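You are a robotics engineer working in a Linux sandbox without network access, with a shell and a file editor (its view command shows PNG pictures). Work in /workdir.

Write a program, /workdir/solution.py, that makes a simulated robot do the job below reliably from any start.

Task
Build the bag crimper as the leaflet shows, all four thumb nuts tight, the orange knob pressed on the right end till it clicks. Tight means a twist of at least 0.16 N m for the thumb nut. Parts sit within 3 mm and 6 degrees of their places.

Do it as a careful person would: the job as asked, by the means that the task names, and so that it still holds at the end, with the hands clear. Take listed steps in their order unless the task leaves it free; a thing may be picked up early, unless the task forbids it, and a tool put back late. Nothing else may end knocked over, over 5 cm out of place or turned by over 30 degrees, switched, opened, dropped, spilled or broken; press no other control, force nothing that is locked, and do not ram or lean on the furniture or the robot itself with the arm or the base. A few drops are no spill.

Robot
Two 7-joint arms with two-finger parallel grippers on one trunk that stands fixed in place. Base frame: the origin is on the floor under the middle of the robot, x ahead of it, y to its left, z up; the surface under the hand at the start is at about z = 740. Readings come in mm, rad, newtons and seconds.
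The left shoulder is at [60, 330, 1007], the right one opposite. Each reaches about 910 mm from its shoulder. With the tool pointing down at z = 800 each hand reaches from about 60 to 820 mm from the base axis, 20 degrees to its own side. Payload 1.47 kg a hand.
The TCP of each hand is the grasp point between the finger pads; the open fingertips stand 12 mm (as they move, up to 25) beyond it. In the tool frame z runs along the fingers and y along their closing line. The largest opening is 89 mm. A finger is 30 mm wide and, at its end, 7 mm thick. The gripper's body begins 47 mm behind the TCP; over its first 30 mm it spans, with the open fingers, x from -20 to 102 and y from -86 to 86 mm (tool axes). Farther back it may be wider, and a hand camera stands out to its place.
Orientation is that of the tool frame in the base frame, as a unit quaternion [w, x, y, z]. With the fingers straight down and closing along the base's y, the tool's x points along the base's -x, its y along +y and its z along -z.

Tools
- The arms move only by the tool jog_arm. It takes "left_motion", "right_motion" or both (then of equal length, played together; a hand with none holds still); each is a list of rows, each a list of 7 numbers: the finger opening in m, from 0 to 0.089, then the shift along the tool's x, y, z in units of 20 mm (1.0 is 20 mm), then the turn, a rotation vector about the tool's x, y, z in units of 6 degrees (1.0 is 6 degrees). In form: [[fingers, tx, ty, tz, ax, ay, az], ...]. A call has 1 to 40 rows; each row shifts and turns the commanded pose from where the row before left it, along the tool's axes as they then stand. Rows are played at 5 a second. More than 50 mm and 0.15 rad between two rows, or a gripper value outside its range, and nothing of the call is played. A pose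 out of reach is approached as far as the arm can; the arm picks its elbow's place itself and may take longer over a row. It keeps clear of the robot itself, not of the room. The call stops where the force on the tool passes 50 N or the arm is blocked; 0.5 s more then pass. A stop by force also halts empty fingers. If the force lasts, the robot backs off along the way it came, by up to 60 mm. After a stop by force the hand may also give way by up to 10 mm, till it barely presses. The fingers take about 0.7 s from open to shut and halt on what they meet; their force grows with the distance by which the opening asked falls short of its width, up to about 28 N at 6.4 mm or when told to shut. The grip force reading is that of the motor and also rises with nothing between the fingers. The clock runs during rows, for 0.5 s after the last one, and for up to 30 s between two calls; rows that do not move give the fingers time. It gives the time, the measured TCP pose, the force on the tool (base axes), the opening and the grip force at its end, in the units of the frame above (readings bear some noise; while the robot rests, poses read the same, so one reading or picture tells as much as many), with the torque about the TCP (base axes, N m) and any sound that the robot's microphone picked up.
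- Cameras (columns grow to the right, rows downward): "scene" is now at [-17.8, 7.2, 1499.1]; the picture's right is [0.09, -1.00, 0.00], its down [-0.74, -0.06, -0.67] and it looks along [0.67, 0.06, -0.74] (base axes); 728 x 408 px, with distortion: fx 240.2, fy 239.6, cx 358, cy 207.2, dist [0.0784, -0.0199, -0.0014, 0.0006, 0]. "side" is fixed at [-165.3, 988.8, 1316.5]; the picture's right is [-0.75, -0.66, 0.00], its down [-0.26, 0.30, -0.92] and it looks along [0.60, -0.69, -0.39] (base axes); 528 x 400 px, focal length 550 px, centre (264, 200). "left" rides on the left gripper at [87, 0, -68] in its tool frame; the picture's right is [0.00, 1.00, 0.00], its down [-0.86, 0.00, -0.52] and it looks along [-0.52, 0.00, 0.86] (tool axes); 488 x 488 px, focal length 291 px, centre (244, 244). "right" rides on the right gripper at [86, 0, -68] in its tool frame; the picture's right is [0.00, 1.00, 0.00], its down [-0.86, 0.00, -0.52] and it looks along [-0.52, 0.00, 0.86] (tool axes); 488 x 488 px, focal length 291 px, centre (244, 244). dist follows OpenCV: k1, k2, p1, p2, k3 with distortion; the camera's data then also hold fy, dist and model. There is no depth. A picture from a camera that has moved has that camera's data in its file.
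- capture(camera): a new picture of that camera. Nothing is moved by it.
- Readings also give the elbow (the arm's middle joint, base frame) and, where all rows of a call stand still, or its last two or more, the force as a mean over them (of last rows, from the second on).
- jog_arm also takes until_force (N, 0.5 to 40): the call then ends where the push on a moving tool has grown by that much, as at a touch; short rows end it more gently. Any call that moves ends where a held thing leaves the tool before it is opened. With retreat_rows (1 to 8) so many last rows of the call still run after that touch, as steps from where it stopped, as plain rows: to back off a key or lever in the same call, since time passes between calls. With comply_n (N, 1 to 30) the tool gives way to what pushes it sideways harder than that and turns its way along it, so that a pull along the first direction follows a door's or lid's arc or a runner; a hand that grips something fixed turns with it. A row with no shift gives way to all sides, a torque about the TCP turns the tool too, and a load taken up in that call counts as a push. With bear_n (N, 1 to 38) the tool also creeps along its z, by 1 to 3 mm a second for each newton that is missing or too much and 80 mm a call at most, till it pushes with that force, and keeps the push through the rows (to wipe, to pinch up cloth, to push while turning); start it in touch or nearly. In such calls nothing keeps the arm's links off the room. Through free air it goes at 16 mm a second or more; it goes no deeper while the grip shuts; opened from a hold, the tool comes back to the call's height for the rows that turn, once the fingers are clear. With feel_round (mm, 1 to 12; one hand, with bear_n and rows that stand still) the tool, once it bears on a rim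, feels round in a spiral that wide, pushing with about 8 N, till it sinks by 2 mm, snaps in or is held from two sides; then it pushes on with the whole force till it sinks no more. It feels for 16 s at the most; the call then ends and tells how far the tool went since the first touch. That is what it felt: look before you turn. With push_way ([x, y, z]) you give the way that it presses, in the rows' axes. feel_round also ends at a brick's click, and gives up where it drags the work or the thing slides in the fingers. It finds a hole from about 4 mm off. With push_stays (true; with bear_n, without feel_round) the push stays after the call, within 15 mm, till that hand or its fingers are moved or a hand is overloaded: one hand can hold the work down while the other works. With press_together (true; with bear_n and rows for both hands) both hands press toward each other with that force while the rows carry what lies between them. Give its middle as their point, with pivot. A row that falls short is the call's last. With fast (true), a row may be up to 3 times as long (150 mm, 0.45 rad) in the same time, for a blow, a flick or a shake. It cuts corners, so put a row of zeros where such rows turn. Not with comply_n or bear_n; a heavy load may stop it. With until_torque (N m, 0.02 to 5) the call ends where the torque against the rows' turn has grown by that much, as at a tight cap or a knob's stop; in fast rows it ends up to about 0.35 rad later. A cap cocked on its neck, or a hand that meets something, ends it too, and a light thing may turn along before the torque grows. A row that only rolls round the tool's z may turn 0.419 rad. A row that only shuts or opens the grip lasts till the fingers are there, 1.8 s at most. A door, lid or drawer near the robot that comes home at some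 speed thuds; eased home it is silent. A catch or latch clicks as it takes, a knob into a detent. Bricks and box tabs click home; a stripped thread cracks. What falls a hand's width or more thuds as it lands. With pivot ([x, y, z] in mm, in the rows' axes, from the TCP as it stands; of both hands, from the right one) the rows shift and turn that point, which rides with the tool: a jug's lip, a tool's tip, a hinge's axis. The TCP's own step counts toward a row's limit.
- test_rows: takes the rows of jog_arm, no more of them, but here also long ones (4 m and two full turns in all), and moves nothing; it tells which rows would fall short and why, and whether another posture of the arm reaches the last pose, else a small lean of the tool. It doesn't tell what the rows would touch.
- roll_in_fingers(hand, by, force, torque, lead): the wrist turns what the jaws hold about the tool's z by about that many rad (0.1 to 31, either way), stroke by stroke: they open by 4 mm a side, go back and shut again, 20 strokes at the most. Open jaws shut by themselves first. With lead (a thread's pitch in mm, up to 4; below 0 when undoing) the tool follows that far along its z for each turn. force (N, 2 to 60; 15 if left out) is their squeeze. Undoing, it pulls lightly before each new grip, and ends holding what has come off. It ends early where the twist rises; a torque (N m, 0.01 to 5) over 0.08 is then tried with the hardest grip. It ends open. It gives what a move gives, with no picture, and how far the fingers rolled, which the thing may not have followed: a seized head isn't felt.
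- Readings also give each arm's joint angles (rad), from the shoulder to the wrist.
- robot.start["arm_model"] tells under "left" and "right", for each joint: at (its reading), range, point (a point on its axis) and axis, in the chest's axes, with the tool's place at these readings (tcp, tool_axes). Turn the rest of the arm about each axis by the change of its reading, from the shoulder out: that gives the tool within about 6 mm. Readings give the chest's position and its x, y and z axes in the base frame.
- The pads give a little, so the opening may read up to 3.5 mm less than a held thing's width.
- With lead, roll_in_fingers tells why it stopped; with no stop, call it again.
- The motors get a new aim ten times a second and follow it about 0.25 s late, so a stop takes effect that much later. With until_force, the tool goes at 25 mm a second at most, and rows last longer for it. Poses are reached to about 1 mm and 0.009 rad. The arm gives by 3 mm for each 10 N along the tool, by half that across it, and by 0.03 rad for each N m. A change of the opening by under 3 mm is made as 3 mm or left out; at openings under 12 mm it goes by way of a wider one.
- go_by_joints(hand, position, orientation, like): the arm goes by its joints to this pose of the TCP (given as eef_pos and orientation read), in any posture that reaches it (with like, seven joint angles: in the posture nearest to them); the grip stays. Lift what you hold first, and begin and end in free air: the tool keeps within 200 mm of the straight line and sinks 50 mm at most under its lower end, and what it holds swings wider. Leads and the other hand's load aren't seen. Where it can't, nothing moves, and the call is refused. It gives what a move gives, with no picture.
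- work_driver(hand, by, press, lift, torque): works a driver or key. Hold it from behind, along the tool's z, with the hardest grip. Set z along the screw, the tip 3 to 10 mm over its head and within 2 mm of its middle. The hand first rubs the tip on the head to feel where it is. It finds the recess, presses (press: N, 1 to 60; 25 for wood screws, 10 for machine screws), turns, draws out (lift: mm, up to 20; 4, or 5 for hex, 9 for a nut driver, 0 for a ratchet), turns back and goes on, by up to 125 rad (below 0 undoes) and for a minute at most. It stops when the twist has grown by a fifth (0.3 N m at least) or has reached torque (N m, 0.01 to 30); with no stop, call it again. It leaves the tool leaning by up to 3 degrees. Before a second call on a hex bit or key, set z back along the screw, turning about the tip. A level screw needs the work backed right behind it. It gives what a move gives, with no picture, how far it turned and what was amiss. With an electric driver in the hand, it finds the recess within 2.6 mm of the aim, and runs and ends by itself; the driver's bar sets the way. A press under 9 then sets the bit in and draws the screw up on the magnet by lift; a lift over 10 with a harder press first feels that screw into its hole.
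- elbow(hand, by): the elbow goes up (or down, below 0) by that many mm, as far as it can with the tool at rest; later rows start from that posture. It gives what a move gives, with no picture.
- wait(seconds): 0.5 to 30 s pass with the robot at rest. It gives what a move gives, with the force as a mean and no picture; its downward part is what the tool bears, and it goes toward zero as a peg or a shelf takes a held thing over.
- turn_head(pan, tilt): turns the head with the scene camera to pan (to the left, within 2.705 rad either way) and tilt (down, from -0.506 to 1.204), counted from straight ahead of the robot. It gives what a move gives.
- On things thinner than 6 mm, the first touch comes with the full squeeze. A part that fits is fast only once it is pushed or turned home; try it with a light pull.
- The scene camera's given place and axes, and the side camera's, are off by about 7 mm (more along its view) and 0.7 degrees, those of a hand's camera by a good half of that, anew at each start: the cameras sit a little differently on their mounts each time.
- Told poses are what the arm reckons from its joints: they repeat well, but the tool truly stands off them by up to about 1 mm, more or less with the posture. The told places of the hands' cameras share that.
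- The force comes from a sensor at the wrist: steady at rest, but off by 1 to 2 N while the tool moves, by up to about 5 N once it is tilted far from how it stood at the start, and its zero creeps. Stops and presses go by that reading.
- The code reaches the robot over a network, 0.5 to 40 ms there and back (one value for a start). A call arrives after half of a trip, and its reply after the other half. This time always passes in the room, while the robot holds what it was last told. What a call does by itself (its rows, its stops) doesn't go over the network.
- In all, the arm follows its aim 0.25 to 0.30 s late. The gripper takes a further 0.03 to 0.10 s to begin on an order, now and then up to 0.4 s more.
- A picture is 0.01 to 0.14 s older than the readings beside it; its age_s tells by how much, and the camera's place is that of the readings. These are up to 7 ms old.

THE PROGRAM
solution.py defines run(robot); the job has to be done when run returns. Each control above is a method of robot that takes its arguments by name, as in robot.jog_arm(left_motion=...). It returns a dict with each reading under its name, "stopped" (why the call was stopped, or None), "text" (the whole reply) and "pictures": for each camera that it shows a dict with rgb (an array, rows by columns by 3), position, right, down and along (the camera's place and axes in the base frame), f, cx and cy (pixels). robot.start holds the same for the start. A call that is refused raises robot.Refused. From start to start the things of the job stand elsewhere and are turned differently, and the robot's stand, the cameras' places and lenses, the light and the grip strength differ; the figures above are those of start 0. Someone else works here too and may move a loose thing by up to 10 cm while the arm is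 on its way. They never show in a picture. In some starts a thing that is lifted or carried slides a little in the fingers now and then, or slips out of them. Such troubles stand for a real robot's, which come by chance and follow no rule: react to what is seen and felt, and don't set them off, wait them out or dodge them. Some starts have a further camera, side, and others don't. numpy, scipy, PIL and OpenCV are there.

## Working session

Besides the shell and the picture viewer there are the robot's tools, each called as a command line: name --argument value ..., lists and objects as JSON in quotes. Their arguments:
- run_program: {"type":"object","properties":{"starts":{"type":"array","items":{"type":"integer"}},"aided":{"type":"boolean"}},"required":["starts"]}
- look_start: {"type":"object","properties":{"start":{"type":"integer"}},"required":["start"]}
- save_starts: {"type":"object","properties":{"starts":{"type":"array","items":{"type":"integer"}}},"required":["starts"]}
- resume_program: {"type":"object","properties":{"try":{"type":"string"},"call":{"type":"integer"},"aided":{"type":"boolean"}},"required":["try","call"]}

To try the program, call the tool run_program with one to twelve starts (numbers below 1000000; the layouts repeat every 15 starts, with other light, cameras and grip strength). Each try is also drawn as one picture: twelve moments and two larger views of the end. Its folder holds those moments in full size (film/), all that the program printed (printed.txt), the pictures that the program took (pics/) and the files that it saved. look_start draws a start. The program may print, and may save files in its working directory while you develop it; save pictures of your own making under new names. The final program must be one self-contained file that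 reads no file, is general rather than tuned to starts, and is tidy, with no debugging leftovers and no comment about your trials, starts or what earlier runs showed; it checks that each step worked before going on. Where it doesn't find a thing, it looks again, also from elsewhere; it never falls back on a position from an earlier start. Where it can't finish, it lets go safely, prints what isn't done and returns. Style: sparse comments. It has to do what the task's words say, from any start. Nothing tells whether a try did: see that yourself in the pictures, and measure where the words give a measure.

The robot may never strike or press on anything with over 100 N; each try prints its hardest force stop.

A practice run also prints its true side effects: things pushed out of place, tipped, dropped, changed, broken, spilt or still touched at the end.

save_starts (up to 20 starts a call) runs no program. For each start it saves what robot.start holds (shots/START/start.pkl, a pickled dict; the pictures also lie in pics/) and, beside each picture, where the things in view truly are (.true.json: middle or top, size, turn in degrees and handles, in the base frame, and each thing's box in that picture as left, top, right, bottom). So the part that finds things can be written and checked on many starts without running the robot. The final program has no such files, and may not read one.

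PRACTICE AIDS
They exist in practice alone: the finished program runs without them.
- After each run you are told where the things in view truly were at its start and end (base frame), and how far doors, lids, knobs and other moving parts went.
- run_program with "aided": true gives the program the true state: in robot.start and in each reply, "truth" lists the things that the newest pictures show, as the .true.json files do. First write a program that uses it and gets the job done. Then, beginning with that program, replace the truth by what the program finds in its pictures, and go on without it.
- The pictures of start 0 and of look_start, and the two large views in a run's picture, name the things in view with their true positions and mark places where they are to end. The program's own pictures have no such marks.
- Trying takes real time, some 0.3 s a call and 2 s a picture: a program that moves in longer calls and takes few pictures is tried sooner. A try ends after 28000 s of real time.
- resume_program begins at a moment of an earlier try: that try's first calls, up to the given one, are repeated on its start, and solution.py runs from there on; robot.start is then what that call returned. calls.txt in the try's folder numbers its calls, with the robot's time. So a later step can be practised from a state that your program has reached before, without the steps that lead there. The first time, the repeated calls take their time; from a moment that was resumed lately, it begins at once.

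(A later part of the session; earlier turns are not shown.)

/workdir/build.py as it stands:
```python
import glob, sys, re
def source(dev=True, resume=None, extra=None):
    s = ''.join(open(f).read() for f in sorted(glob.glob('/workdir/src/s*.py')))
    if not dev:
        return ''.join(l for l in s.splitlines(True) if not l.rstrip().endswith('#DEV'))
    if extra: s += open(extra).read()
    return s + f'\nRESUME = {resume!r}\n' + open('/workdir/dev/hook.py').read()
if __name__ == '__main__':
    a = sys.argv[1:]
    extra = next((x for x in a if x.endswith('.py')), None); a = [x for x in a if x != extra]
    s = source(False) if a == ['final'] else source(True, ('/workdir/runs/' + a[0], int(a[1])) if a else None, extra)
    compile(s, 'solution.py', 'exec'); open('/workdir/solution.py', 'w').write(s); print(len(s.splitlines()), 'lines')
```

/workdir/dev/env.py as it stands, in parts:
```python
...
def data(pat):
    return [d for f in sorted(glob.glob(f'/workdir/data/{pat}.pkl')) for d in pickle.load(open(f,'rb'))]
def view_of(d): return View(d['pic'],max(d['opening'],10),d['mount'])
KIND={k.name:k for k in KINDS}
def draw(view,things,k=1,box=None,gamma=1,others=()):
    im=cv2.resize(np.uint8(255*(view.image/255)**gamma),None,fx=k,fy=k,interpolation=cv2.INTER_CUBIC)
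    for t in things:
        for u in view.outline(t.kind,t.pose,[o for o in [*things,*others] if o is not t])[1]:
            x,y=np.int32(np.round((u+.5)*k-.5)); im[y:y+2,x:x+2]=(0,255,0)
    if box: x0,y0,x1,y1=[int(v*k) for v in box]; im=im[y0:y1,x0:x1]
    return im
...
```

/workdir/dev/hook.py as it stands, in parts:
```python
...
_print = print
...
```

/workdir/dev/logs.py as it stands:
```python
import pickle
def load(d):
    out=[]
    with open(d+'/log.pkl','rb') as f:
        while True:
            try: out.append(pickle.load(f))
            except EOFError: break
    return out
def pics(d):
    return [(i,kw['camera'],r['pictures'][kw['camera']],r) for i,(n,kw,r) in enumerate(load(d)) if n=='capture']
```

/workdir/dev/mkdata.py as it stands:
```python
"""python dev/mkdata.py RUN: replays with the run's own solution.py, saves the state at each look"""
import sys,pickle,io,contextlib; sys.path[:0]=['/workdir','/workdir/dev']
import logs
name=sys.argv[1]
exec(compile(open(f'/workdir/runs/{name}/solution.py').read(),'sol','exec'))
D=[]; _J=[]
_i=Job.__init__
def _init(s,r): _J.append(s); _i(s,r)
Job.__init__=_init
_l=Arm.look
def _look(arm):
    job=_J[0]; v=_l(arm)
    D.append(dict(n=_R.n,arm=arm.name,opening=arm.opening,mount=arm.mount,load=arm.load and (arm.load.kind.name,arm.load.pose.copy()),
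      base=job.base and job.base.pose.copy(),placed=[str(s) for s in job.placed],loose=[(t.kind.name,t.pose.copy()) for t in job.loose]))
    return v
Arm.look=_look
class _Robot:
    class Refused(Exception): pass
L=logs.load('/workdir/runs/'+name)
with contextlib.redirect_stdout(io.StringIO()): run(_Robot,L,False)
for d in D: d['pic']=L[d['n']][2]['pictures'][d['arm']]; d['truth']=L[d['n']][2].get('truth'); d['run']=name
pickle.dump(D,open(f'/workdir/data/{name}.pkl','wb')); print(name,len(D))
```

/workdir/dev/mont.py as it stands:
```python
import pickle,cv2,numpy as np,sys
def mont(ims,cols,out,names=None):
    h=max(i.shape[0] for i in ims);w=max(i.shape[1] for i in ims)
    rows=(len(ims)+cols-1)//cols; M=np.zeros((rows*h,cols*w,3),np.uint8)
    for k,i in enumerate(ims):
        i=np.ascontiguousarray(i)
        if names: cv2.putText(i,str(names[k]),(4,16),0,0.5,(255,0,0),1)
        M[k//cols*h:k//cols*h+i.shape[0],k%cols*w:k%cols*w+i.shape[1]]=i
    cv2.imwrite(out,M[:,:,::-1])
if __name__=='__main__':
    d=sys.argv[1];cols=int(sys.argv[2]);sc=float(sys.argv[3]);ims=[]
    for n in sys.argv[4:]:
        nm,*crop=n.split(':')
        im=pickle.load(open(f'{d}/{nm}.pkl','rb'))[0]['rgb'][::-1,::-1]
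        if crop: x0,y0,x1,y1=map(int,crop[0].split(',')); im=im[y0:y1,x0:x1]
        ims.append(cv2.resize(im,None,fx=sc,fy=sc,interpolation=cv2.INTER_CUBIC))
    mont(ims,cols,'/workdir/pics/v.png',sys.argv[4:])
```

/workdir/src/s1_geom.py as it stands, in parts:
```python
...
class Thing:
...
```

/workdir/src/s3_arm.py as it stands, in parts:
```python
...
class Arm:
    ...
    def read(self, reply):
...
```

run_program --starts '[30,32,33,34,35,37,39,40,41,42,43,44]' --aided false

```text
start 30: the program ran to its end; ended at 1059 s after 554 calls; force stops 0; side effects: none; picture: runs/019_start30/film.png
truly, at the start (base frame, mm): crimper base middle [685.0, -80.0, 810.0], turned -98.0 degrees; feed block middle [549.0, -2.0, 762.0], turned -98.0 degrees; lower bearing middle [470.0, 409.0, 755.0], turned -165.0 degrees; lower bearing middle [857.0, 167.0, 755.0], turned 85.0 degrees; double bearing middle [735.0, 111.0, 755.0], turned 21.0 degrees; double bearing middle [556.0, 231.0, 755.0], turned -116.0 degrees; bearing cover middle [546.0, 424.0, 749.0], turned 37.0 degrees; bearing cover middle [652.0, 408.0, 749.0], turned 2.0 degrees; long axle roller middle [686.0, -281.0, 764.0], turned -89.0 degrees; pink roller middle [699.0, -343.0, 764.0], turned -89.0 degrees; spring sleeve middle [490.0, 306.0, 750.0], turned 78.0 degrees; spring sleeve middle [647.0, 97.0, 750.0], turned 158.0 degrees; spring sleeve middle [680.0, 147.0, 750.0], turned -114.0 degrees; spring sleeve middle [505.0, 107.0, 750.0], turned -149.0 degrees; crimper bridge middle [857.0, -489.0, 747.0], turned -13.0 degrees; thumb nut middle [631.0, 191.0, 748.0], turned -11.0 degrees
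truly, at the end (base frame, mm): crimper base middle [506.0, -39.0, 810.0], turned -96.0 degrees; feed block middle [485.0, -37.0, 780.0], turned 85.0 degrees; lower bearing middle [537.0, 44.0, 773.0], turned -96.0 degrees; lower bearing middle [521.0, -126.0, 773.0], turned 84.0 degrees; double bearing middle [521.0, -126.0, 803.0], turned 84.0 degrees; double bearing middle [537.0, 44.0, 803.0], turned -96.0 degrees; bearing cover middle [537.0, 44.0, 827.0], turned 84.0 degrees; bearing cover middle [521.0, -126.0, 827.0], turned -96.0 degrees; long axle roller middle [528.0, -51.0, 787.0], turned -6.0 degrees; pink roller middle [529.0, -42.0, 817.0], turned -5.0 degrees; spring sleeve middle [564.0, 41.0, 846.0], turned 35.0 degrees; spring sleeve middle [508.0, 46.0, 846.0], turned 135.0 degrees; spring sleeve middle [548.0, -129.0, 846.0], turned -148.0 degrees; spring sleeve middle [492.0, -124.0, 846.0], turned 177.0 degrees; crimper bridge middle [528.0, -41.0, 863.0], turned 84.0 degrees; thumb nut middle [564.0, 41.0, 879.0], turned 58.0 degrees
[552]    base fit 0.76 1187 [507.2 -37.2 741.2] [ 0.07 -0.32] -95.44
[552] The crimper is built.
[554] END sim 1059.1 real 4387 cpu 52

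start 32: the program ran to its end; ended at 1251 s after 688 calls; force stops 0; side effects: none; picture: runs/019_start32/film.png
truly, at the start (base frame, mm): crimper base middle [735.0, -137.0, 810.0], turned -86.0 degrees; feed block middle [543.0, -217.0, 762.0], turned 166.0 degrees; lower bearing middle [420.0, -93.0, 755.0], turned 126.0 degrees; lower bearing middle [428.0, 180.0, 755.0], turned 67.0 degrees; double bearing middle [592.0, -4.0, 755.0], turned 68.0 degrees; double bearing middle [377.0, 35.0, 755.0], turned -68.0 degrees; bearing cover middle [684.0, 115.0, 749.0], turned -123.0 degrees; bearing cover middle [590.0, 311.0, 749.0], turned -56.0 degrees; long axle roller middle [696.0, -303.0, 764.0], turned -79.0 degrees; pink roller middle [719.0, -362.0, 764.0], turned -79.0 degrees; spring sleeve middle [798.0, 56.0, 750.0], turned 113.0 degrees; spring sleeve middle [526.0, -64.0, 750.0], turned -69.0 degrees; spring sleeve middle [691.0, 36.0, 750.0], turned -33.0 degrees; spring sleeve middle [721.0, 300.0, 750.0], turned 16.0 degrees; crimper bridge middle [665.0, -566.0, 747.0], turned 55.0 degrees; thumb nut middle [588.0, 149.0, 748.0], turned -121.0 degrees
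truly, at the end (base frame, mm): crimper base middle [530.0, -9.0, 810.0], turned -101.0 degrees; feed block middle [508.0, -4.0, 780.0], turned -101.0 degrees; lower bearing middle [536.0, -96.0, 773.0], turned 79.0 degrees; lower bearing middle [569.0, 70.0, 773.0], turned 79.0 degrees; double bearing middle [536.0, -96.0, 803.0], turned -101.0 degrees; double bearing middle [569.0, 70.0, 803.0], turned -101.0 degrees; bearing cover middle [569.0, 70.0, 827.0], turned -101.0 degrees; bearing cover middle [536.0, -96.0, 827.0], turned 79.0 degrees; long axle roller middle [550.0, -25.0, 787.0], turned -11.0 degrees; pink roller middle [552.0, -13.0, 817.0], turned -11.0 degrees; spring sleeve middle [508.0, -90.0, 846.0], turned 86.0 degrees; spring sleeve middle [595.0, 65.0, 846.0], turned -35.0 degrees; spring sleeve middle [540.0, 76.0, 846.0], turned -47.0 degrees; spring sleeve middle [563.0, -102.0, 846.0], turned -21.0 degrees; crimper bridge middle [551.0, -12.0, 863.0], turned 79.0 degrees; thumb nut middle [596.0, 65.0, 879.0], turned -52.0 degrees
[687] the thumb nut cannot be reached
[687] Stopped, since the thumb nut cannot be reached. Not done: thumb nut at 85, -6; knob at 120, 22
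[688] END sim 1250.8 real 3817 cpu 90

start 33: the program ran to its end; ended at 1231 s after 681 calls; force stops 0; side effects: none; picture: runs/019_start33/film.png
truly, at the start (base frame, mm): crimper base middle [663.0, -195.0, 810.0], turned -100.0 degrees; feed block middle [400.0, -325.0, 762.0], turned -19.0 degrees; lower bearing middle [741.0, -11.0, 755.0], turned 156.0 degrees; lower bearing middle [415.0, 79.0, 755.0], turned -113.0 degrees; double bearing middle [563.0, 346.0, 755.0], turned 99.0 degrees; double bearing middle [670.0, 292.0, 755.0], turned -157.0 degrees; bearing cover middle [362.0, 209.0, 749.0], turned -86.0 degrees; bearing cover middle [776.0, 197.0, 749.0], turned 171.0 degrees; long axle roller middle [615.0, -360.0, 764.0], turned -90.0 degrees; pink roller middle [627.0, -422.0, 764.0], turned -90.0 degrees; spring sleeve middle [539.0, 187.0, 750.0], turned -168.0 degrees; spring sleeve middle [422.0, 17.0, 750.0], turned -95.0 degrees; spring sleeve middle [736.0, 93.0, 750.0], turned -104.0 degrees; spring sleeve middle [384.0, 170.0, 750.0], turned 174.0 degrees; crimper bridge middle [731.0, -568.0, 747.0], turned -101.0 degrees; thumb nut middle [634.0, 124.0, 748.0], turned -63.0 degrees
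truly, at the end (base frame, mm): crimper base middle [526.0, -10.0, 810.0], turned -96.0 degrees; feed block middle [504.0, -7.0, 780.0], turned 84.0 degrees; lower bearing middle [539.0, -97.0, 773.0], turned 84.0 degrees; lower bearing middle [557.0, 73.0, 773.0], turned -96.0 degrees; double bearing middle [557.0, 73.0, 803.0], turned 84.0 degrees; double bearing middle [539.0, -96.0, 803.0], turned -96.0 degrees; bearing cover middle [557.0, 73.0, 827.0], turned -96.0 degrees; bearing cover middle [539.0, -96.0, 827.0], turned -96.0 degrees; long axle roller middle [547.0, -22.0, 787.0], turned -6.0 degrees; pink roller middle [549.0, -12.0, 817.0], turned -6.0 degrees; spring sleeve middle [567.0, -100.0, 846.0], turned 168.0 degrees; spring sleeve middle [529.0, 76.0, 846.0], turned -46.0 degrees; spring sleeve middle [511.0, -94.0, 846.0], turned 29.0 degrees; spring sleeve middle [586.0, 69.0, 846.0], turned -179.0 degrees; crimper bridge middle [548.0, -12.0, 863.0], turned 84.0 degrees; thumb nut middle [567.0, -100.0, 879.0], turned -39.0 degrees
[679]    base fit 0.8 1192 [527.   -9.  740.5] [-0.09 -0.16] -95.99
[679] The crimper is built.
[681] END sim 1231.4 real 4596 cpu 83

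start 34: the program ran to its end; ended at 1062 s after 557 calls; force stops 0; side effects: none; picture: runs/019_start34/film.png
truly, at the start (base frame, mm): crimper base middle [699.0, -116.0, 810.0], turned -96.0 degrees; feed block middle [509.0, -224.0, 762.0], turned -122.0 degrees; lower bearing middle [442.0, 319.0, 755.0], turned 53.0 degrees; lower bearing middle [914.0, 173.0, 755.0], turned -3.0 degrees; double bearing middle [666.0, 356.0, 755.0], turned 70.0 degrees; double bearing middle [704.0, 74.0, 755.0], turned -128.0 degrees; bearing cover middle [611.0, 140.0, 749.0], turned 159.0 degrees; bearing cover middle [783.0, 56.0, 749.0], turned 33.0 degrees; long axle roller middle [703.0, -296.0, 764.0], turned -89.0 degrees; pink roller middle [716.0, -358.0, 764.0], turned -89.0 degrees; spring sleeve middle [427.0, -49.0, 750.0], turned -179.0 degrees; spring sleeve middle [510.0, 343.0, 750.0], turned 86.0 degrees; spring sleeve middle [756.0, 196.0, 750.0], turned 131.0 degrees; spring sleeve middle [534.0, 11.0, 750.0], turned -122.0 degrees; crimper bridge middle [708.0, -580.0, 747.0], turned 53.0 degrees; thumb nut middle [606.0, 247.0, 748.0], turned 118.0 degrees
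truly, at the end (base frame, mm): crimper base middle [536.0, 7.0, 810.0], turned -76.0 degrees; feed block middle [514.0, 2.0, 780.0], turned -76.0 degrees; lower bearing middle [538.0, 95.0, 773.0], turned 104.0 degrees; lower bearing middle [578.0, -71.0, 773.0], turned -76.0 degrees; double bearing middle [578.0, -71.0, 803.0], turned 104.0 degrees; double bearing middle [538.0, 95.0, 803.0], turned -76.0 degrees; bearing cover middle [538.0, 95.0, 827.0], turned 104.0 degrees; bearing cover middle [578.0, -71.0, 827.0], turned 104.0 degrees; long axle roller middle [560.0, 2.0, 787.0], turned 14.0 degrees; pink roller middle [558.0, 12.0, 817.0], turned 14.0 degrees; spring sleeve middle [605.0, -64.0, 846.0], turned 168.0 degrees; spring sleeve middle [565.0, 102.0, 846.0], turned 56.0 degrees; spring sleeve middle [550.0, -78.0, 846.0], turned 107.0 degrees; spring sleeve middle [510.0, 89.0, 846.0], turned -116.0 degrees; crimper bridge middle [558.0, 11.0, 863.0], turned 104.0 degrees; thumb nut middle [565.0, 101.0, 879.0], turned 179.0 degrees
[555]    base fit 0.71 1193 [537.2   7.9 740.4] [ 0.13 -0.3 ] -76.13
[555] The crimper is built.
[557] END sim 1062.4 real 4769 cpu 60

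start 35: the program ran to its end; ended at 1119 s after 611 calls; force stops 0; side effects: none; picture: runs/019_start35/film.png
truly, at the start (base frame, mm): crimper base middle [689.0, -54.0, 810.0], turned -92.0 degrees; feed block middle [545.0, -44.0, 762.0], turned 71.0 degrees; lower bearing middle [682.0, 179.0, 755.0], turned -159.0 degrees; lower bearing middle [580.0, 138.0, 755.0], turned 102.0 degrees; double bearing middle [431.0, -70.0, 755.0], turned -80.0 degrees; double bearing middle [789.0, 491.0, 755.0], turned -76.0 degrees; bearing cover middle [563.0, 258.0, 749.0], turned -171.0 degrees; bearing cover middle [719.0, 423.0, 749.0], turned 179.0 degrees; long axle roller middle [670.0, -230.0, 764.0], turned -88.0 degrees; pink roller middle [684.0, -291.0, 764.0], turned -88.0 degrees; spring sleeve middle [366.0, 401.0, 750.0], turned 79.0 degrees; spring sleeve middle [747.0, 227.0, 750.0], turned -38.0 degrees; spring sleeve middle [599.0, 498.0, 750.0], turned 50.0 degrees; spring sleeve middle [644.0, 251.0, 750.0], turned 41.0 degrees; crimper bridge middle [903.0, -372.0, 747.0], turned 19.0 degrees; thumb nut middle [711.0, 330.0, 748.0], turned 55.0 degrees
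truly, at the end (base frame, mm): crimper base middle [516.0, -12.0, 810.0], turned -81.0 degrees; feed block middle [494.0, -15.0, 780.0], turned 99.0 degrees; lower bearing middle [525.0, 76.0, 773.0], turned -81.0 degrees; lower bearing middle [552.0, -92.0, 773.0], turned -81.0 degrees; double bearing middle [525.0, 76.0, 803.0], turned -81.0 degrees; double bearing middle [552.0, -93.0, 803.0], turned -81.0 degrees; bearing cover middle [525.0, 76.0, 827.0], turned -81.0 degrees; bearing cover middle [551.0, -92.0, 827.0], turned 99.0 degrees; long axle roller middle [540.0, -18.0, 787.0], turned 9.0 degrees; pink roller middle [538.0, -9.0, 817.0], turned 9.0 degrees; spring sleeve middle [552.0, 80.0, 846.0], turned 45.0 degrees; spring sleeve middle [524.0, -97.0, 846.0], turned -59.0 degrees; spring sleeve middle [496.0, 71.0, 846.0], turned -3.0 degrees; spring sleeve middle [579.0, -88.0, 846.0], turned 22.0 degrees; crimper bridge middle [538.0, -9.0, 863.0], turned 99.0 degrees; thumb nut middle [497.0, 71.0, 879.0], turned 119.0 degrees
[609]    base fit 0.69 1193 [514.4 -10.4 741.4] [0.19 0.05] -80.74
[609] The crimper is built.
[611] END sim 1118.8 real 4237 cpu 61

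start 37: the program ran to its end; ended at 1111 s after 600 calls; force stops 0; side effects: none; picture: runs/019_start37/film.png
truly, at the start (base frame, mm): crimper base middle [513.0, -125.0, 810.0], turned 1.0 degrees; feed block middle [438.0, -320.0, 762.0], turned 71.0 degrees; lower bearing middle [516.0, 34.0, 755.0], turned 17.0 degrees; lower bearing middle [683.0, -147.0, 755.0], turned -43.0 degrees; double bearing middle [595.0, 19.0, 755.0], turned -15.0 degrees; double bearing middle [647.0, 408.0, 755.0], turned 117.0 degrees; bearing cover middle [683.0, 76.0, 749.0], turned -133.0 degrees; bearing cover middle [518.0, 114.0, 749.0], turned 74.0 degrees; long axle roller middle [614.0, -288.0, 764.0], turned -69.0 degrees; pink roller middle [648.0, -341.0, 764.0], turned -69.0 degrees; spring sleeve middle [839.0, 84.0, 750.0], turned 111.0 degrees; spring sleeve middle [360.0, 168.0, 750.0], turned -54.0 degrees; spring sleeve middle [755.0, 179.0, 750.0], turned -143.0 degrees; spring sleeve middle [493.0, 277.0, 750.0], turned 173.0 degrees; crimper bridge middle [778.0, -500.0, 747.0], turned -149.0 degrees; thumb nut middle [589.0, 206.0, 748.0], turned 58.0 degrees
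truly, at the end (base frame, mm): crimper base middle [426.0, -88.0, 810.0], turned -75.0 degrees; feed block middle [405.0, -93.0, 780.0], turned 105.0 degrees; lower bearing middle [470.0, -164.0, 773.0], turned 105.0 degrees; lower bearing middle [426.0, 1.0, 773.0], turned -75.0 degrees; double bearing middle [470.0, -164.0, 803.0], turned -75.0 degrees; double bearing middle [426.0, 1.0, 803.0], turned 105.0 degrees; bearing cover middle [470.0, -164.0, 827.0], turned -75.0 degrees; bearing cover middle [426.0, 1.0, 827.0], turned 105.0 degrees; long axle roller middle [451.0, -91.0, 787.0], turned 15.0 degrees; pink roller middle [448.0, -83.0, 817.0], turned 15.0 degrees; spring sleeve middle [442.0, -171.0, 846.0], turned 127.0 degrees; spring sleeve middle [453.0, 8.0, 846.0], turned -68.0 degrees; spring sleeve middle [497.0, -157.0, 846.0], turned -172.0 degrees; spring sleeve middle [398.0, -7.0, 846.0], turned 119.0 degrees; crimper bridge middle [447.0, -81.0, 863.0], turned -75.0 degrees; thumb nut middle [453.0, 8.0, 879.0], turned 112.0 degrees
[598]    base fit 0.77 1196 [425.4 -86.6 740.6] [ 0.04 -0.14] -74.81
[598] The crimper is built.
[600] END sim 1110.7 real 4333 cpu 65

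start 39: the program ran to its end; ended at 948 s after 488 calls; force stops 0; side effects: none; picture: runs/019_start39/film.png
truly, at the start (base frame, mm): crimper base middle [626.0, -41.0, 810.0], turned -82.0 degrees; feed block middle [371.0, -272.0, 762.0], turned -11.0 degrees; lower bearing middle [428.0, -84.0, 755.0], turned -80.0 degrees; lower bearing middle [466.0, 106.0, 755.0], turned -124.0 degrees; double bearing middle [455.0, 295.0, 755.0], turned 176.0 degrees; double bearing middle [555.0, 132.0, 755.0], turned -175.0 degrees; bearing cover middle [538.0, 353.0, 749.0], turned 110.0 degrees; bearing cover middle [623.0, 426.0, 749.0], turned -172.0 degrees; long axle roller middle [636.0, -278.0, 764.0], turned -97.0 degrees; pink roller middle [640.0, -341.0, 764.0], turned -97.0 degrees; spring sleeve middle [448.0, 187.0, 750.0], turned 91.0 degrees; spring sleeve middle [410.0, -41.0, 750.0], turned 96.0 degrees; spring sleeve middle [492.0, 413.0, 750.0], turned 40.0 degrees; spring sleeve middle [733.0, 431.0, 750.0], turned -10.0 degrees; crimper bridge middle [834.0, -492.0, 747.0], turned 66.0 degrees; thumb nut middle [656.0, 147.0, 748.0], turned -119.0 degrees
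truly, at the end (base frame, mm): crimper base middle [464.0, -72.0, 810.0], turned -103.0 degrees; feed block middle [442.0, -67.0, 780.0], turned 77.0 degrees; lower bearing middle [466.0, -160.0, 773.0], turned -104.0 degrees; lower bearing middle [505.0, 6.0, 773.0], turned -103.0 degrees; double bearing middle [505.0, 6.0, 803.0], turned -103.0 degrees; double bearing middle [466.0, -160.0, 803.0], turned -103.0 degrees; bearing cover middle [505.0, 6.0, 827.0], turned 77.0 degrees; bearing cover middle [466.0, -160.0, 827.0], turned 77.0 degrees; long axle roller middle [483.0, -87.0, 787.0], turned -13.0 degrees; pink roller middle [486.0, -78.0, 817.0], turned -13.0 degrees; spring sleeve middle [531.0, -1.0, 846.0], turned 82.0 degrees; spring sleeve middle [476.0, 12.0, 846.0], turned 85.0 degrees; spring sleeve middle [493.0, -166.0, 846.0], turned -20.0 degrees; spring sleeve middle [438.0, -154.0, 846.0], turned -79.0 degrees; crimper bridge middle [484.0, -77.0, 863.0], turned 77.0 degrees; thumb nut middle [477.0, 12.0, 879.0], turned -67.0 degrees
[486]    base fit 0.8 1189 [464.  -72.4 740.6] [-0.19 -0.15] -103.15
[486] The crimper is built.
[488] END sim 948.0 real 4236 cpu 48

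start 40: the program ran to its end; ended at 1078 s after 549 calls; force stops 0; side effects: none; picture: runs/019_start40/film.png
truly, at the start (base frame, mm): crimper base middle [642.0, -245.0, 810.0], turned -101.0 degrees; feed block middle [545.0, 16.0, 762.0], turned -108.0 degrees; lower bearing middle [575.0, -90.0, 755.0], turned -98.0 degrees; lower bearing middle [409.0, -130.0, 755.0], turned 50.0 degrees; double bearing middle [587.0, 215.0, 755.0], turned -163.0 degrees; double bearing middle [807.0, 103.0, 755.0], turned 82.0 degrees; bearing cover middle [511.0, 195.0, 749.0], turned 164.0 degrees; bearing cover middle [894.0, 91.0, 749.0], turned 176.0 degrees; long axle roller middle [608.0, -419.0, 764.0], turned -88.0 degrees; pink roller middle [622.0, -481.0, 764.0], turned -88.0 degrees; spring sleeve middle [723.0, 155.0, 750.0], turned -89.0 degrees; spring sleeve middle [560.0, 130.0, 750.0], turned 38.0 degrees; spring sleeve middle [409.0, -47.0, 750.0], turned -126.0 degrees; spring sleeve middle [633.0, -12.0, 750.0], turned 107.0 degrees; crimper bridge middle [606.0, -648.0, 747.0], turned 37.0 degrees; thumb nut middle [641.0, 103.0, 748.0], turned -88.0 degrees
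truly, at the end (base frame, mm): crimper base middle [531.0, -21.0, 810.0], turned -106.0 degrees; feed block middle [510.0, -16.0, 780.0], turned -106.0 degrees; lower bearing middle [576.0, 55.0, 773.0], turned -106.0 degrees; lower bearing middle [530.0, -110.0, 773.0], turned 75.0 degrees; double bearing middle [576.0, 55.0, 803.0], turned -106.0 degrees; double bearing middle [530.0, -110.0, 803.0], turned 75.0 degrees; bearing cover middle [576.0, 55.0, 827.0], turned -106.0 degrees; bearing cover middle [530.0, -110.0, 827.0], turned 75.0 degrees; long axle roller middle [550.0, -37.0, 787.0], turned -15.0 degrees; pink roller middle [553.0, -27.0, 817.0], turned -16.0 degrees; spring sleeve middle [503.0, -102.0, 846.0], turned -117.0 degrees; spring sleeve middle [603.0, 47.0, 846.0], turned 35.0 degrees; spring sleeve middle [557.0, -117.0, 846.0], turned -141.0 degrees; spring sleeve middle [549.0, 62.0, 846.0], turned 137.0 degrees; crimper bridge middle [552.0, -28.0, 863.0], turned 74.0 degrees; thumb nut middle [549.0, 62.0, 879.0], turned 49.0 degrees
[547]    base fit 0.76 1198 [533.4 -20.6 741.5] [ 0.22 -0.28] -105.62
[547] The crimper is built.
[549] END sim 1078.4 real 4569 cpu 57

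start 41: the program ran to its end; ended at 1097 s after 574 calls; force stops 0; side effects: none; picture: runs/019_start41/film.png
truly, at the start (base frame, mm): crimper base middle [636.0, -138.0, 810.0], turned 84.0 degrees; feed block middle [420.0, -97.0, 762.0], turned -143.0 degrees; lower bearing middle [440.0, -6.0, 755.0], turned 98.0 degrees; lower bearing middle [755.0, 12.0, 755.0], turned 177.0 degrees; double bearing middle [490.0, 328.0, 755.0], turned 138.0 degrees; double bearing middle [709.0, 301.0, 755.0], turned 162.0 degrees; bearing cover middle [586.0, 282.0, 749.0], turned -129.0 degrees; bearing cover middle [612.0, 148.0, 749.0], turned 85.0 degrees; long axle roller middle [601.0, -319.0, 764.0], turned -104.0 degrees; pink roller middle [599.0, -383.0, 764.0], turned -104.0 degrees; spring sleeve middle [393.0, 135.0, 750.0], turned -144.0 degrees; spring sleeve middle [509.0, 240.0, 750.0], turned -89.0 degrees; spring sleeve middle [499.0, 108.0, 750.0], turned 27.0 degrees; spring sleeve middle [768.0, 224.0, 750.0], turned -150.0 degrees; crimper bridge middle [824.0, -510.0, 747.0], turned 147.0 degrees; thumb nut middle [708.0, 97.0, 748.0], turned -56.0 degrees
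truly, at the end (base frame, mm): crimper base middle [556.0, -60.0, 810.0], turned 76.0 degrees; feed block middle [578.0, -66.0, 780.0], turned -104.0 degrees; lower bearing middle [514.0, -138.0, 773.0], turned 76.0 degrees; lower bearing middle [556.0, 28.0, 773.0], turned 76.0 degrees; double bearing middle [514.0, -138.0, 803.0], turned 76.0 degrees; double bearing middle [556.0, 27.0, 803.0], turned 76.0 degrees; bearing cover middle [514.0, -138.0, 827.0], turned -104.0 degrees; bearing cover middle [556.0, 27.0, 827.0], turned 76.0 degrees; long axle roller middle [538.0, -45.0, 787.0], turned 166.0 degrees; pink roller middle [535.0, -56.0, 817.0], turned -14.0 degrees; spring sleeve middle [486.0, -131.0, 846.0], turned -157.0 degrees; spring sleeve middle [541.0, -145.0, 846.0], turned -113.0 degrees; spring sleeve middle [528.0, 35.0, 846.0], turned 36.0 degrees; spring sleeve middle [583.0, 21.0, 846.0], turned -166.0 degrees; crimper bridge middle [534.0, -55.0, 863.0], turned -104.0 degrees; thumb nut middle [541.0, -144.0, 879.0], turned -6.0 degrees
[572]    base fit 0.85 1193 [555.6 -61.7 739.9] [-0.05 -0.04] 75.9
[572] The crimper is built.
[574] END sim 1096.5 real 4527 cpu 61

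start 42: the program ran to its end; ended at 1155 s after 625 calls; force stops 0; side effects: none; picture: runs/019_start42/film.png
truly, at the start (base frame, mm): crimper base middle [699.0, -117.0, 810.0], turned -85.0 degrees; feed block middle [461.0, -231.0, 762.0], turned -19.0 degrees; lower bearing middle [557.0, -66.0, 755.0], turned 102.0 degrees; lower bearing middle [547.0, -16.0, 755.0], turned -100.0 degrees; double bearing middle [474.0, -111.0, 755.0], turned 164.0 degrees; double bearing middle [857.0, 280.0, 755.0], turned 38.0 degrees; bearing cover middle [761.0, 95.0, 749.0], turned 59.0 degrees; bearing cover middle [474.0, 41.0, 749.0], turned -70.0 degrees; long axle roller middle [645.0, -355.0, 764.0], turned -99.0 degrees; pink roller middle [648.0, -418.0, 764.0], turned -99.0 degrees; spring sleeve middle [612.0, 126.0, 750.0], turned -155.0 degrees; spring sleeve middle [398.0, 94.0, 750.0], turned 109.0 degrees; spring sleeve middle [457.0, 228.0, 750.0], turned -125.0 degrees; spring sleeve middle [578.0, 37.0, 750.0], turned 53.0 degrees; crimper bridge middle [875.0, -498.0, 747.0], turned 164.0 degrees; thumb nut middle [513.0, 179.0, 748.0], turned -31.0 degrees
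truly, at the end (base frame, mm): crimper base middle [481.0, -49.0, 810.0], turned -69.0 degrees; feed block middle [460.0, -57.0, 780.0], turned 111.0 degrees; lower bearing middle [471.0, 39.0, 773.0], turned 111.0 degrees; lower bearing middle [531.0, -121.0, 773.0], turned -70.0 degrees; double bearing middle [471.0, 39.0, 803.0], turned 111.0 degrees; double bearing middle [532.0, -120.0, 803.0], turned 111.0 degrees; bearing cover middle [532.0, -120.0, 827.0], turned 111.0 degrees; bearing cover middle [472.0, 39.0, 827.0], turned -69.0 degrees; long axle roller middle [505.0, -50.0, 787.0], turned 21.0 degrees; pink roller middle [502.0, -41.0, 817.0], turned 21.0 degrees; spring sleeve middle [558.0, -111.0, 846.0], turned 164.0 degrees; spring sleeve middle [445.0, 30.0, 846.0], turned 71.0 degrees; spring sleeve middle [497.0, 49.0, 846.0], turned -157.0 degrees; spring sleeve middle [505.0, -131.0, 846.0], turned 75.0 degrees; crimper bridge middle [501.0, -40.0, 863.0], turned -70.0 degrees; thumb nut middle [497.0, 48.0, 879.0], turned 27.0 degrees
[623]    base fit 0.81 1184 [480.8 -49.8 739.9] [-0.28 -0.16] -69.42
[623] The crimper is built.
[625] END sim 1155.4 real 4251 cpu 67

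start 43: the program ran to its end; ended at 1009 s after 510 calls; force stops 0; side effects: none; picture: runs/019_start43/film.png
truly, at the start (base frame, mm): crimper base middle [652.0, -134.0, 810.0], turned -97.0 degrees; feed block middle [454.0, -46.0, 762.0], turned 163.0 degrees; lower bearing middle [380.0, 274.0, 755.0], turned 2.0 degrees; lower bearing middle [392.0, 74.0, 755.0], turned -13.0 degrees; double bearing middle [562.0, 76.0, 755.0], turned -149.0 degrees; double bearing middle [664.0, 128.0, 755.0], turned 1.0 degrees; bearing cover middle [836.0, 199.0, 749.0], turned 94.0 degrees; bearing cover middle [478.0, 145.0, 749.0], turned -51.0 degrees; long axle roller middle [640.0, -308.0, 764.0], turned -98.0 degrees; pink roller middle [643.0, -371.0, 764.0], turned -98.0 degrees; spring sleeve middle [630.0, 15.0, 750.0], turned -66.0 degrees; spring sleeve middle [543.0, 197.0, 750.0], turned 105.0 degrees; spring sleeve middle [741.0, 121.0, 750.0], turned -51.0 degrees; spring sleeve middle [628.0, 373.0, 750.0], turned -47.0 degrees; crimper bridge middle [718.0, -569.0, 747.0], turned -103.0 degrees; thumb nut middle [588.0, 219.0, 748.0], turned 23.0 degrees
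truly, at the end (base frame, mm): crimper base middle [436.0, -102.0, 810.0], turned -110.0 degrees; feed block middle [415.0, -94.0, 780.0], turned 70.0 degrees; lower bearing middle [486.0, -29.0, 773.0], turned 70.0 degrees; lower bearing middle [427.0, -190.0, 773.0], turned 70.0 degrees; double bearing middle [486.0, -29.0, 803.0], turned -110.0 degrees; double bearing middle [427.0, -190.0, 803.0], turned 70.0 degrees; bearing cover middle [427.0, -190.0, 827.0], turned 70.0 degrees; bearing cover middle [486.0, -29.0, 827.0], turned -110.0 degrees; long axle roller middle [453.0, -119.0, 787.0], turned -20.0 degrees; pink roller middle [456.0, -111.0, 817.0], turned -20.0 degrees; spring sleeve middle [454.0, -199.0, 846.0], turned -82.0 degrees; spring sleeve middle [512.0, -39.0, 846.0], turned 71.0 degrees; spring sleeve middle [401.0, -180.0, 846.0], turned -70.0 degrees; spring sleeve middle [459.0, -20.0, 846.0], turned -84.0 degrees; crimper bridge middle [457.0, -109.0, 863.0], turned 70.0 degrees; thumb nut middle [512.0, -39.0, 879.0], turned 82.0 degrees
[508]    base fit 0.8 1197 [ 435.6 -101.1  740.6] [-0.05  0.02] -109.84
[508] The crimper is built.
[510] END sim 1009.1 real 4408 cpu 50

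start 44: the program ran to its end; ended at 1123 s after 604 calls; force stops 0; side effects: none; picture: runs/019_start44/film.png
truly, at the start (base frame, mm): crimper base middle [659.0, -206.0, 810.0], turned -90.0 degrees; feed block middle [507.0, -267.0, 762.0], turned 96.0 degrees; lower bearing middle [414.0, -318.0, 755.0], turned 139.0 degrees; lower bearing middle [795.0, 92.0, 755.0], turned -169.0 degrees; double bearing middle [564.0, 146.0, 755.0], turned -119.0 degrees; double bearing middle [765.0, -174.0, 755.0], turned -1.0 degrees; bearing cover middle [450.0, -148.0, 749.0], turned -104.0 degrees; bearing cover middle [300.0, -88.0, 749.0], turned -61.0 degrees; long axle roller middle [562.0, -424.0, 764.0], turned -71.0 degrees; pink roller middle [594.0, -479.0, 764.0], turned -71.0 degrees; spring sleeve middle [530.0, -162.0, 750.0], turned -133.0 degrees; spring sleeve middle [656.0, -45.0, 750.0], turned 21.0 degrees; spring sleeve middle [488.0, -91.0, 750.0], turned -2.0 degrees; spring sleeve middle [597.0, 64.0, 750.0], turned -67.0 degrees; crimper bridge middle [709.0, -652.0, 747.0], turned -98.0 degrees; thumb nut middle [673.0, 48.0, 748.0], turned -126.0 degrees
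truly, at the end (base frame, mm): crimper base middle [525.0, 6.0, 810.0], turned -68.0 degrees; feed block middle [504.0, -2.0, 780.0], turned 112.0 degrees; lower bearing middle [513.0, 94.0, 773.0], turned 112.0 degrees; lower bearing middle [577.0, -65.0, 773.0], turned -68.0 degrees; double bearing middle [513.0, 94.0, 803.0], turned -68.0 degrees; double bearing middle [577.0, -64.0, 803.0], turned -68.0 degrees; bearing cover middle [577.0, -64.0, 827.0], turned -68.0 degrees; bearing cover middle [513.0, 94.0, 827.0], turned -68.0 degrees; long axle roller middle [549.0, 5.0, 787.0], turned 22.0 degrees; pink roller middle [546.0, 14.0, 817.0], turned 22.0 degrees; spring sleeve middle [552.0, -75.0, 846.0], turned 0.0 degrees; spring sleeve middle [487.0, 83.0, 846.0], turned 11.0 degrees; spring sleeve middle [604.0, -53.0, 846.0], turned -72.0 degrees; crimper bridge middle [546.0, 14.0, 863.0], turned 112.0 degrees; thumb nut middle [488.0, 83.0, 879.0], turned -38.0 degrees; thumb nut middle [540.0, 104.0, 879.0], turned 57.0 degrees
[602]    base fit 0.75 1192 [525.8   5.3 739.7] [-0.26 -0.12] -68.01
[602] The crimper is built.
[604] END sim 1123.4 real 4005 cpu 63
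```

```bash
cd /workdir; for s in 30 32 33 34 35 37 39 40 41 42 43 44; do echo "== $s"; grep -E "^\[[0-9]+\] [a-z]|SLIP|stuck|lost|maybe|refused|not fitted" runs/019_start$s/dev.txt | grep -vE "mount|table|leaflet" | cut -c1-130 | head -24; done
```

```text
== 30
[22]    maybe thumb nut [ 633. -266.  750.] 0 [-0. -0.  1.] 0.76
[237] the spring sleeve is not between the pads
[241]    lost spring sleeve [491. 307. 750.] 0
[418]    lost thumb nut [ 633. -266.  750.] 0
[421]    maybe thumb nut [911. 255. 750.] 0 [0. 0. 1.] 0.76
== 32
[192]    SLIP jog_arm [ 400. -189.  881.] 0.0 stopped in row 8 (right hand): the held thing left the tool; the commanded pose is n
[192] the double bearing slipped out
[231]    SLIP jog_arm [ 398. -189.  881.] 0.0 stopped in row 8 (right hand): the held thing left the tool; the commanded pose is n
[231] the double bearing slipped out
[241]    SLIP jog_arm [ 409. -195.  927.] 0.0 stopped in row 10 (right hand): the held thing left the tool; the commanded pose is 
[241] the double bearing slipped out
[318]    lost thumb nut [674. 261. 750.] 0.3
[322]    SLIP jog_arm [590. 310. 924.] 0.0 stopped in row 10 (left hand): the held thing left the tool; the commanded pose is now 
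[322] the bearing cover slipped out
[332]    SLIP jog_arm [593. 314. 951.] 0.0 stopped in row 11 (left hand): the held thing left the tool; the commanded pose is now 
[332] the bearing cover slipped out
[353]    SLIP jog_arm [553. 209. 832.] 0.0 stopped in row 6 (left hand): the held thing left the tool; the commanded pose is now t
[353] the bearing cover slipped out
[363]    SLIP jog_arm [554. 208. 867.] 0.0 stopped in row 8 (left hand): the held thing left the tool; the commanded pose is now t
[363] the bearing cover slipped out
[574]    SLIP go_by_joints [589. -72. 953.] 0.0 stopped (left hand): the held thing left the tool; the commanded pose is now the m
[574] the thumb nut slipped out
[585]    stuck thumb nut [589. -70. 771.] [ 0.  1. -0.] 1
[591]    stuck thumb nut [590. -69. 771.] [ 0.  1. -0.] 2
[591] the thumb nut cannot be reached
[663]    maybe thumb nut [ 655. -283.  754.] -7 [-0.  1.  0.] 0.77
[663]    stuck thumb nut [ 655. -283.  754.] [-0.  1.  0.] 1
[669]    stuck thumb nut [ 656. -292.  754.] [-0.  1. -0.] 2
[669] the thumb nut cannot be reached
== 33
[28] the thumb nut is not between the pads
[32]    lost thumb nut [558. 102. 750.] 0
[232]    SLIP go_by_joints [691. 257. 953.] 0.0 stopped (left hand): the held thing left the tool; the commanded pose is now the m
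[232] the bearing cover slipped out
[299] the spring sleeve at -85, -6 did not go in
[343]    SLIP jog_arm [738.  93. 887.] 0.0 stopped in row 9 (left hand): the held thing left the tool; the commanded pose is now t
[343] the spring sleeve slipped out
[493]    SLIP jog_arm [690.  76. 878.] 0.0 stopped in row 8 (left hand): the held thing left the tool; the commanded pose is now t
[493] the thumb nut slipped out
[497]    maybe thumb nut [684.  61. 745.] 0 [ 0.  0. -1.] 0.76
[558] the thumb nut is not between the pads
[567] the thumb nut is not between the pads
[576] the thumb nut is not between the pads
[589] the thumb nut is not between the pads
== 34
[18]    maybe base [ 699. -116.  740.] -96 [0. 0. 1.] 0.77
[26] the fingers met something at the feed block
[30]    lost feed block [ 510. -224.  762.] 0
== 35
[95]    SLIP jog_arm [579. 139. 916.] 0.0 stopped in row 10 (left hand): the held thing left the tool; the commanded pose is now t
[95] the lower bearing slipped out
[107]    swing refused
[109] go_by_joints was refused: refused: it found no way there; nothing moved
[111]    swing refused
[113] go_by_joints was refused: refused: it found no way there; nothing moved
[349]    SLIP go_by_joints [ 677. -260.  957.] 0.0 stopped (right hand): the held thing left the tool; the commanded pose is now t
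[349] the bridge slipped out
[431]    SLIP jog_arm [710. 330. 850.] 0.0 stopped in row 7 (left hand): the held thing left the tool; the commanded pose is now t
[431] the thumb nut slipped out
== 37
[28]    SLIP jog_arm [ 437. -320.  973.] 15.0 stopped in row 11 (right hand): the held thing left the tool; the commanded pose is 
[28] the feed block slipped out
[301] the spring sleeve at 85, -6 did not go in
[333]    SLIP go_by_joints [ 652. -594.  959.] 0.0 stopped (right hand): the held thing left the tool; the commanded pose is now t
[333] the bridge slipped out
[438]    SLIP go_by_joints [663.  69. 952.] 0.0 stopped (left hand): the held thing left the tool; the commanded pose is now the m
[438] the thumb nut slipped out
[496]    SLIP jog_arm [757. 403. 956.] 0.0 stopped in row 11 (left hand): the held thing left the tool; the commanded pose is now 
[496] the thumb nut slipped out
== 39
[178]    lost thumb nut [655. 144. 750.] 0.57
[281]    load not fitted 0.53
== 40
[18]    maybe base [ 645. -246.  740.] -101 [-0.  0.  1.] 0.78
== 41
[286] the spring sleeve is not between the pads
[290]    lost spring sleeve [672. 129. 750.] 0
== 42
[44]    SLIP jog_arm [653.  89. 792.] 0.0 stopped in row 7 (left hand): the held thing left the tool; the commanded pose is now th
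[44] the spring sleeve slipped out
[48]    lost spring sleeve [612. 126. 750.] 0
[67]    SLIP jog_arm [473.  40. 873.] 0.0 stopped in row 8 (right hand): the held thing left the tool; the commanded pose is now t
[67] the bearing cover slipped out
[203]    SLIP jog_arm [690. 189. 875.] 0.0 stopped in row 8 (left hand): the held thing left the tool; the commanded pose is now t
[203] the double bearing slipped out
[391]    SLIP jog_arm [ 631. -570.  867.] 0.0 stopped in row 8 (right hand): the held thing left the tool; the commanded pose is n
[391] the bridge slipped out
== 43
== 44
[18]    maybe base [ 654. -206.  740.] -91 [-0.  0.  1.] 0.71
[89] the spring sleeve is not between the pads
[93]    lost spring sleeve [655. -46. 750.] 0
```

View /workdir/runs/019_start32/film.png

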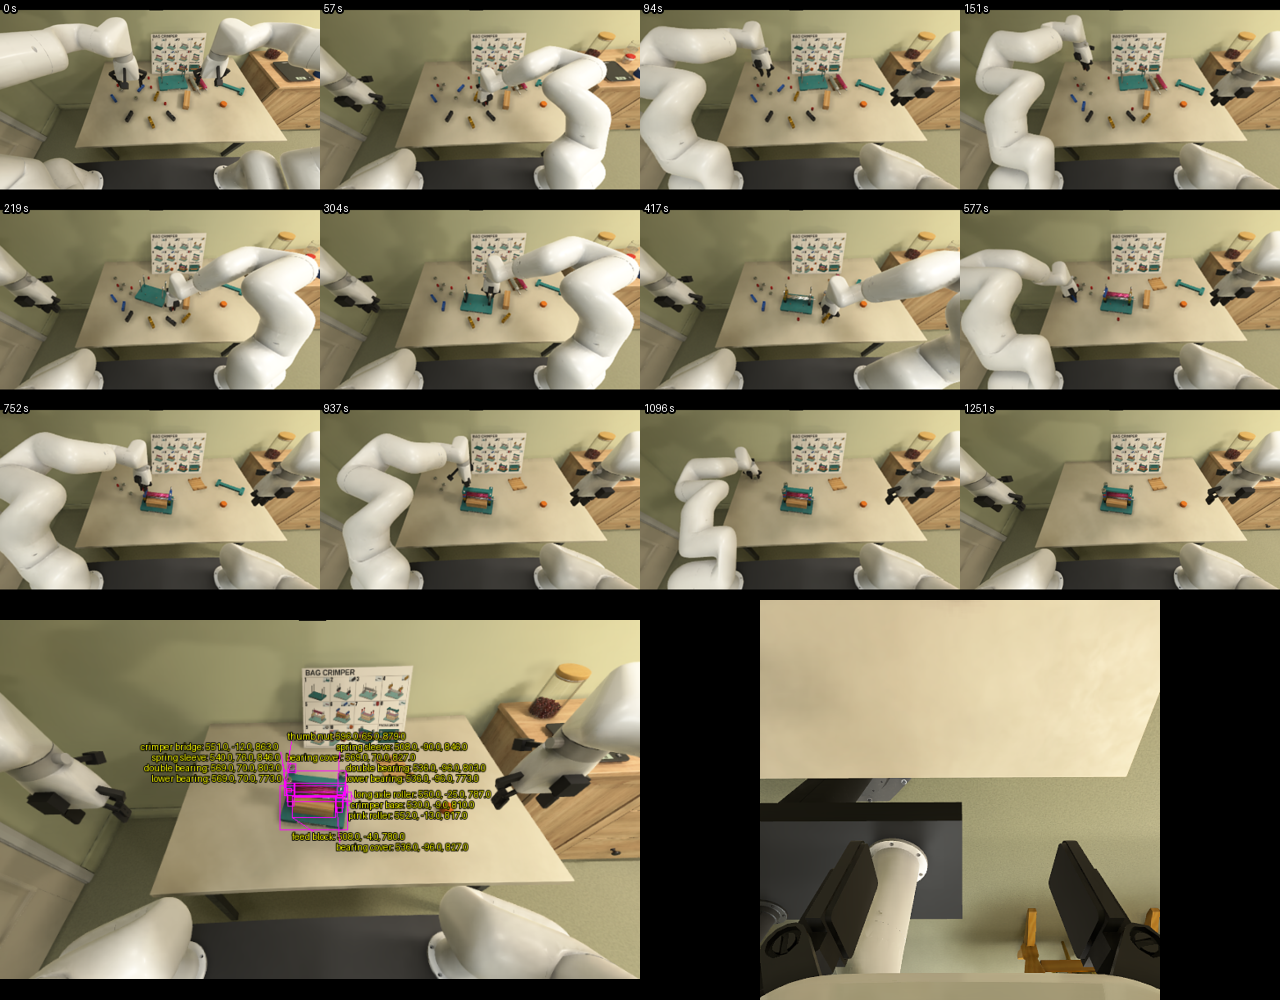

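```bash
cd /workdir && sed -n '/^\[56[0-9]\]/,$p' runs/019_start32/dev.txt | grep -vE "turned|twists|base fit|load " | cut -c1-150 | head -60; python dev/mkdata.py 019_start32; python - <<'E'
exec(open('/workdir/dev/env.py').read())
D=data('019_start32'); _print([d['n'] for d in D if d['n']>565])
ims=[];lab=[]
for d in D:
    if d['n'] in (577,578,582,585,588,591,666,669) or 574<d['n']<592:
        v=view_of(d); ims.append(draw(v,[Thing(KIND[k],p) for k,p in d['loose']])); lab.append(d['n'])
mont(ims[:6],3,'/workdir/pics/v.png',lab[:6])
E
```

```text
[567] SLOT thumb nut at 85, 50
[574]    SLIP go_by_joints [589. -72. 953.] 0.0 stopped (left hand): the held thing left the tool; the commanded pose is now the measured one
[574] the thumb nut slipped out
[577]    found thumb nut [589. -70. 771.] 140 [ 0.  1. -0.] 0.94
[577] SLOT thumb nut at 85, 50
[585]    stuck thumb nut [589. -70. 771.] [ 0.  1. -0.] 1
[591]    stuck thumb nut [590. -69. 771.] [ 0.  1. -0.] 2
[591] the thumb nut cannot be reached
[594] SLOT thumb nut at 85, 50
[602]  set down thumb nut [690. 230. 750.] [-0. -0.  1.] slant 15
[617]    off [-0.9 -0.9 -2.2] [ 0.  -0.1 -0.4] drop 0
[618]    stop stopped in row 9 (left hand): the force on the tool changed by as much [0.5 0.2 0.1] [ 0.3 -0.1 -4.3]
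[618]    on stud [ -0.3  -0.  -10.3] [0.5 0.2 0.1] [ 0.4 -0.1  0. ] roll 4.0
[645] SLOT thumb nut at 85, -6
[663]    maybe thumb nut [ 655. -283.  754.] -7 [-0.  1.  0.] 0.77
[663]    stuck thumb nut [ 655. -283.  754.] [-0.  1.  0.] 1
[669]    stuck thumb nut [ 656. -292.  754.] [-0.  1. -0.] 2
[669] the thumb nut cannot be reached
[672] SLOT thumb nut at 85, -6
[672]    stuck thumb nut [ 656. -292.  754.] [-0.  1. -0.] 3
[672] the thumb nut cannot be reached
[675] SLOT thumb nut at 85, -6
[675]    stuck thumb nut [ 656. -292.  754.] [-0.  1. -0.] 4
[675] the thumb nut cannot be reached
[678] SLOT thumb nut at 85, -6
[678]    stuck thumb nut [ 656. -292.  754.] [-0.  1. -0.] 5
[678] the thumb nut cannot be reached
[681] SLOT thumb nut at 85, -6
[681]    stuck thumb nut [ 656. -292.  754.] [-0.  1. -0.] 6
[681] the thumb nut cannot be reached
[684] SLOT thumb nut at 85, -6
[684]    stuck thumb nut [ 656. -292.  754.] [-0.  1. -0.] 7
[684] the thumb nut cannot be reached
[687] SLOT thumb nut at 85, -6
[687]    stuck thumb nut [ 656. -292.  754.] [-0.  1. -0.] 8
[687] the thumb nut cannot be reached
[687] Stopped, since the thumb nut cannot be reached. Not done: thumb nut at 85, -6; knob at 120, 22
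[688] END sim 1250.8 real 3817 cpu 90
[688] 019_start32 148
[567, 569, 577, 580, 588, 591, 594, 597, 602, 609, 615, 617, 645, 648, 650, 652, 654, 657, 659, 661, 663, 666, 669, 672, 675, 678, 681, 684, 687]
```

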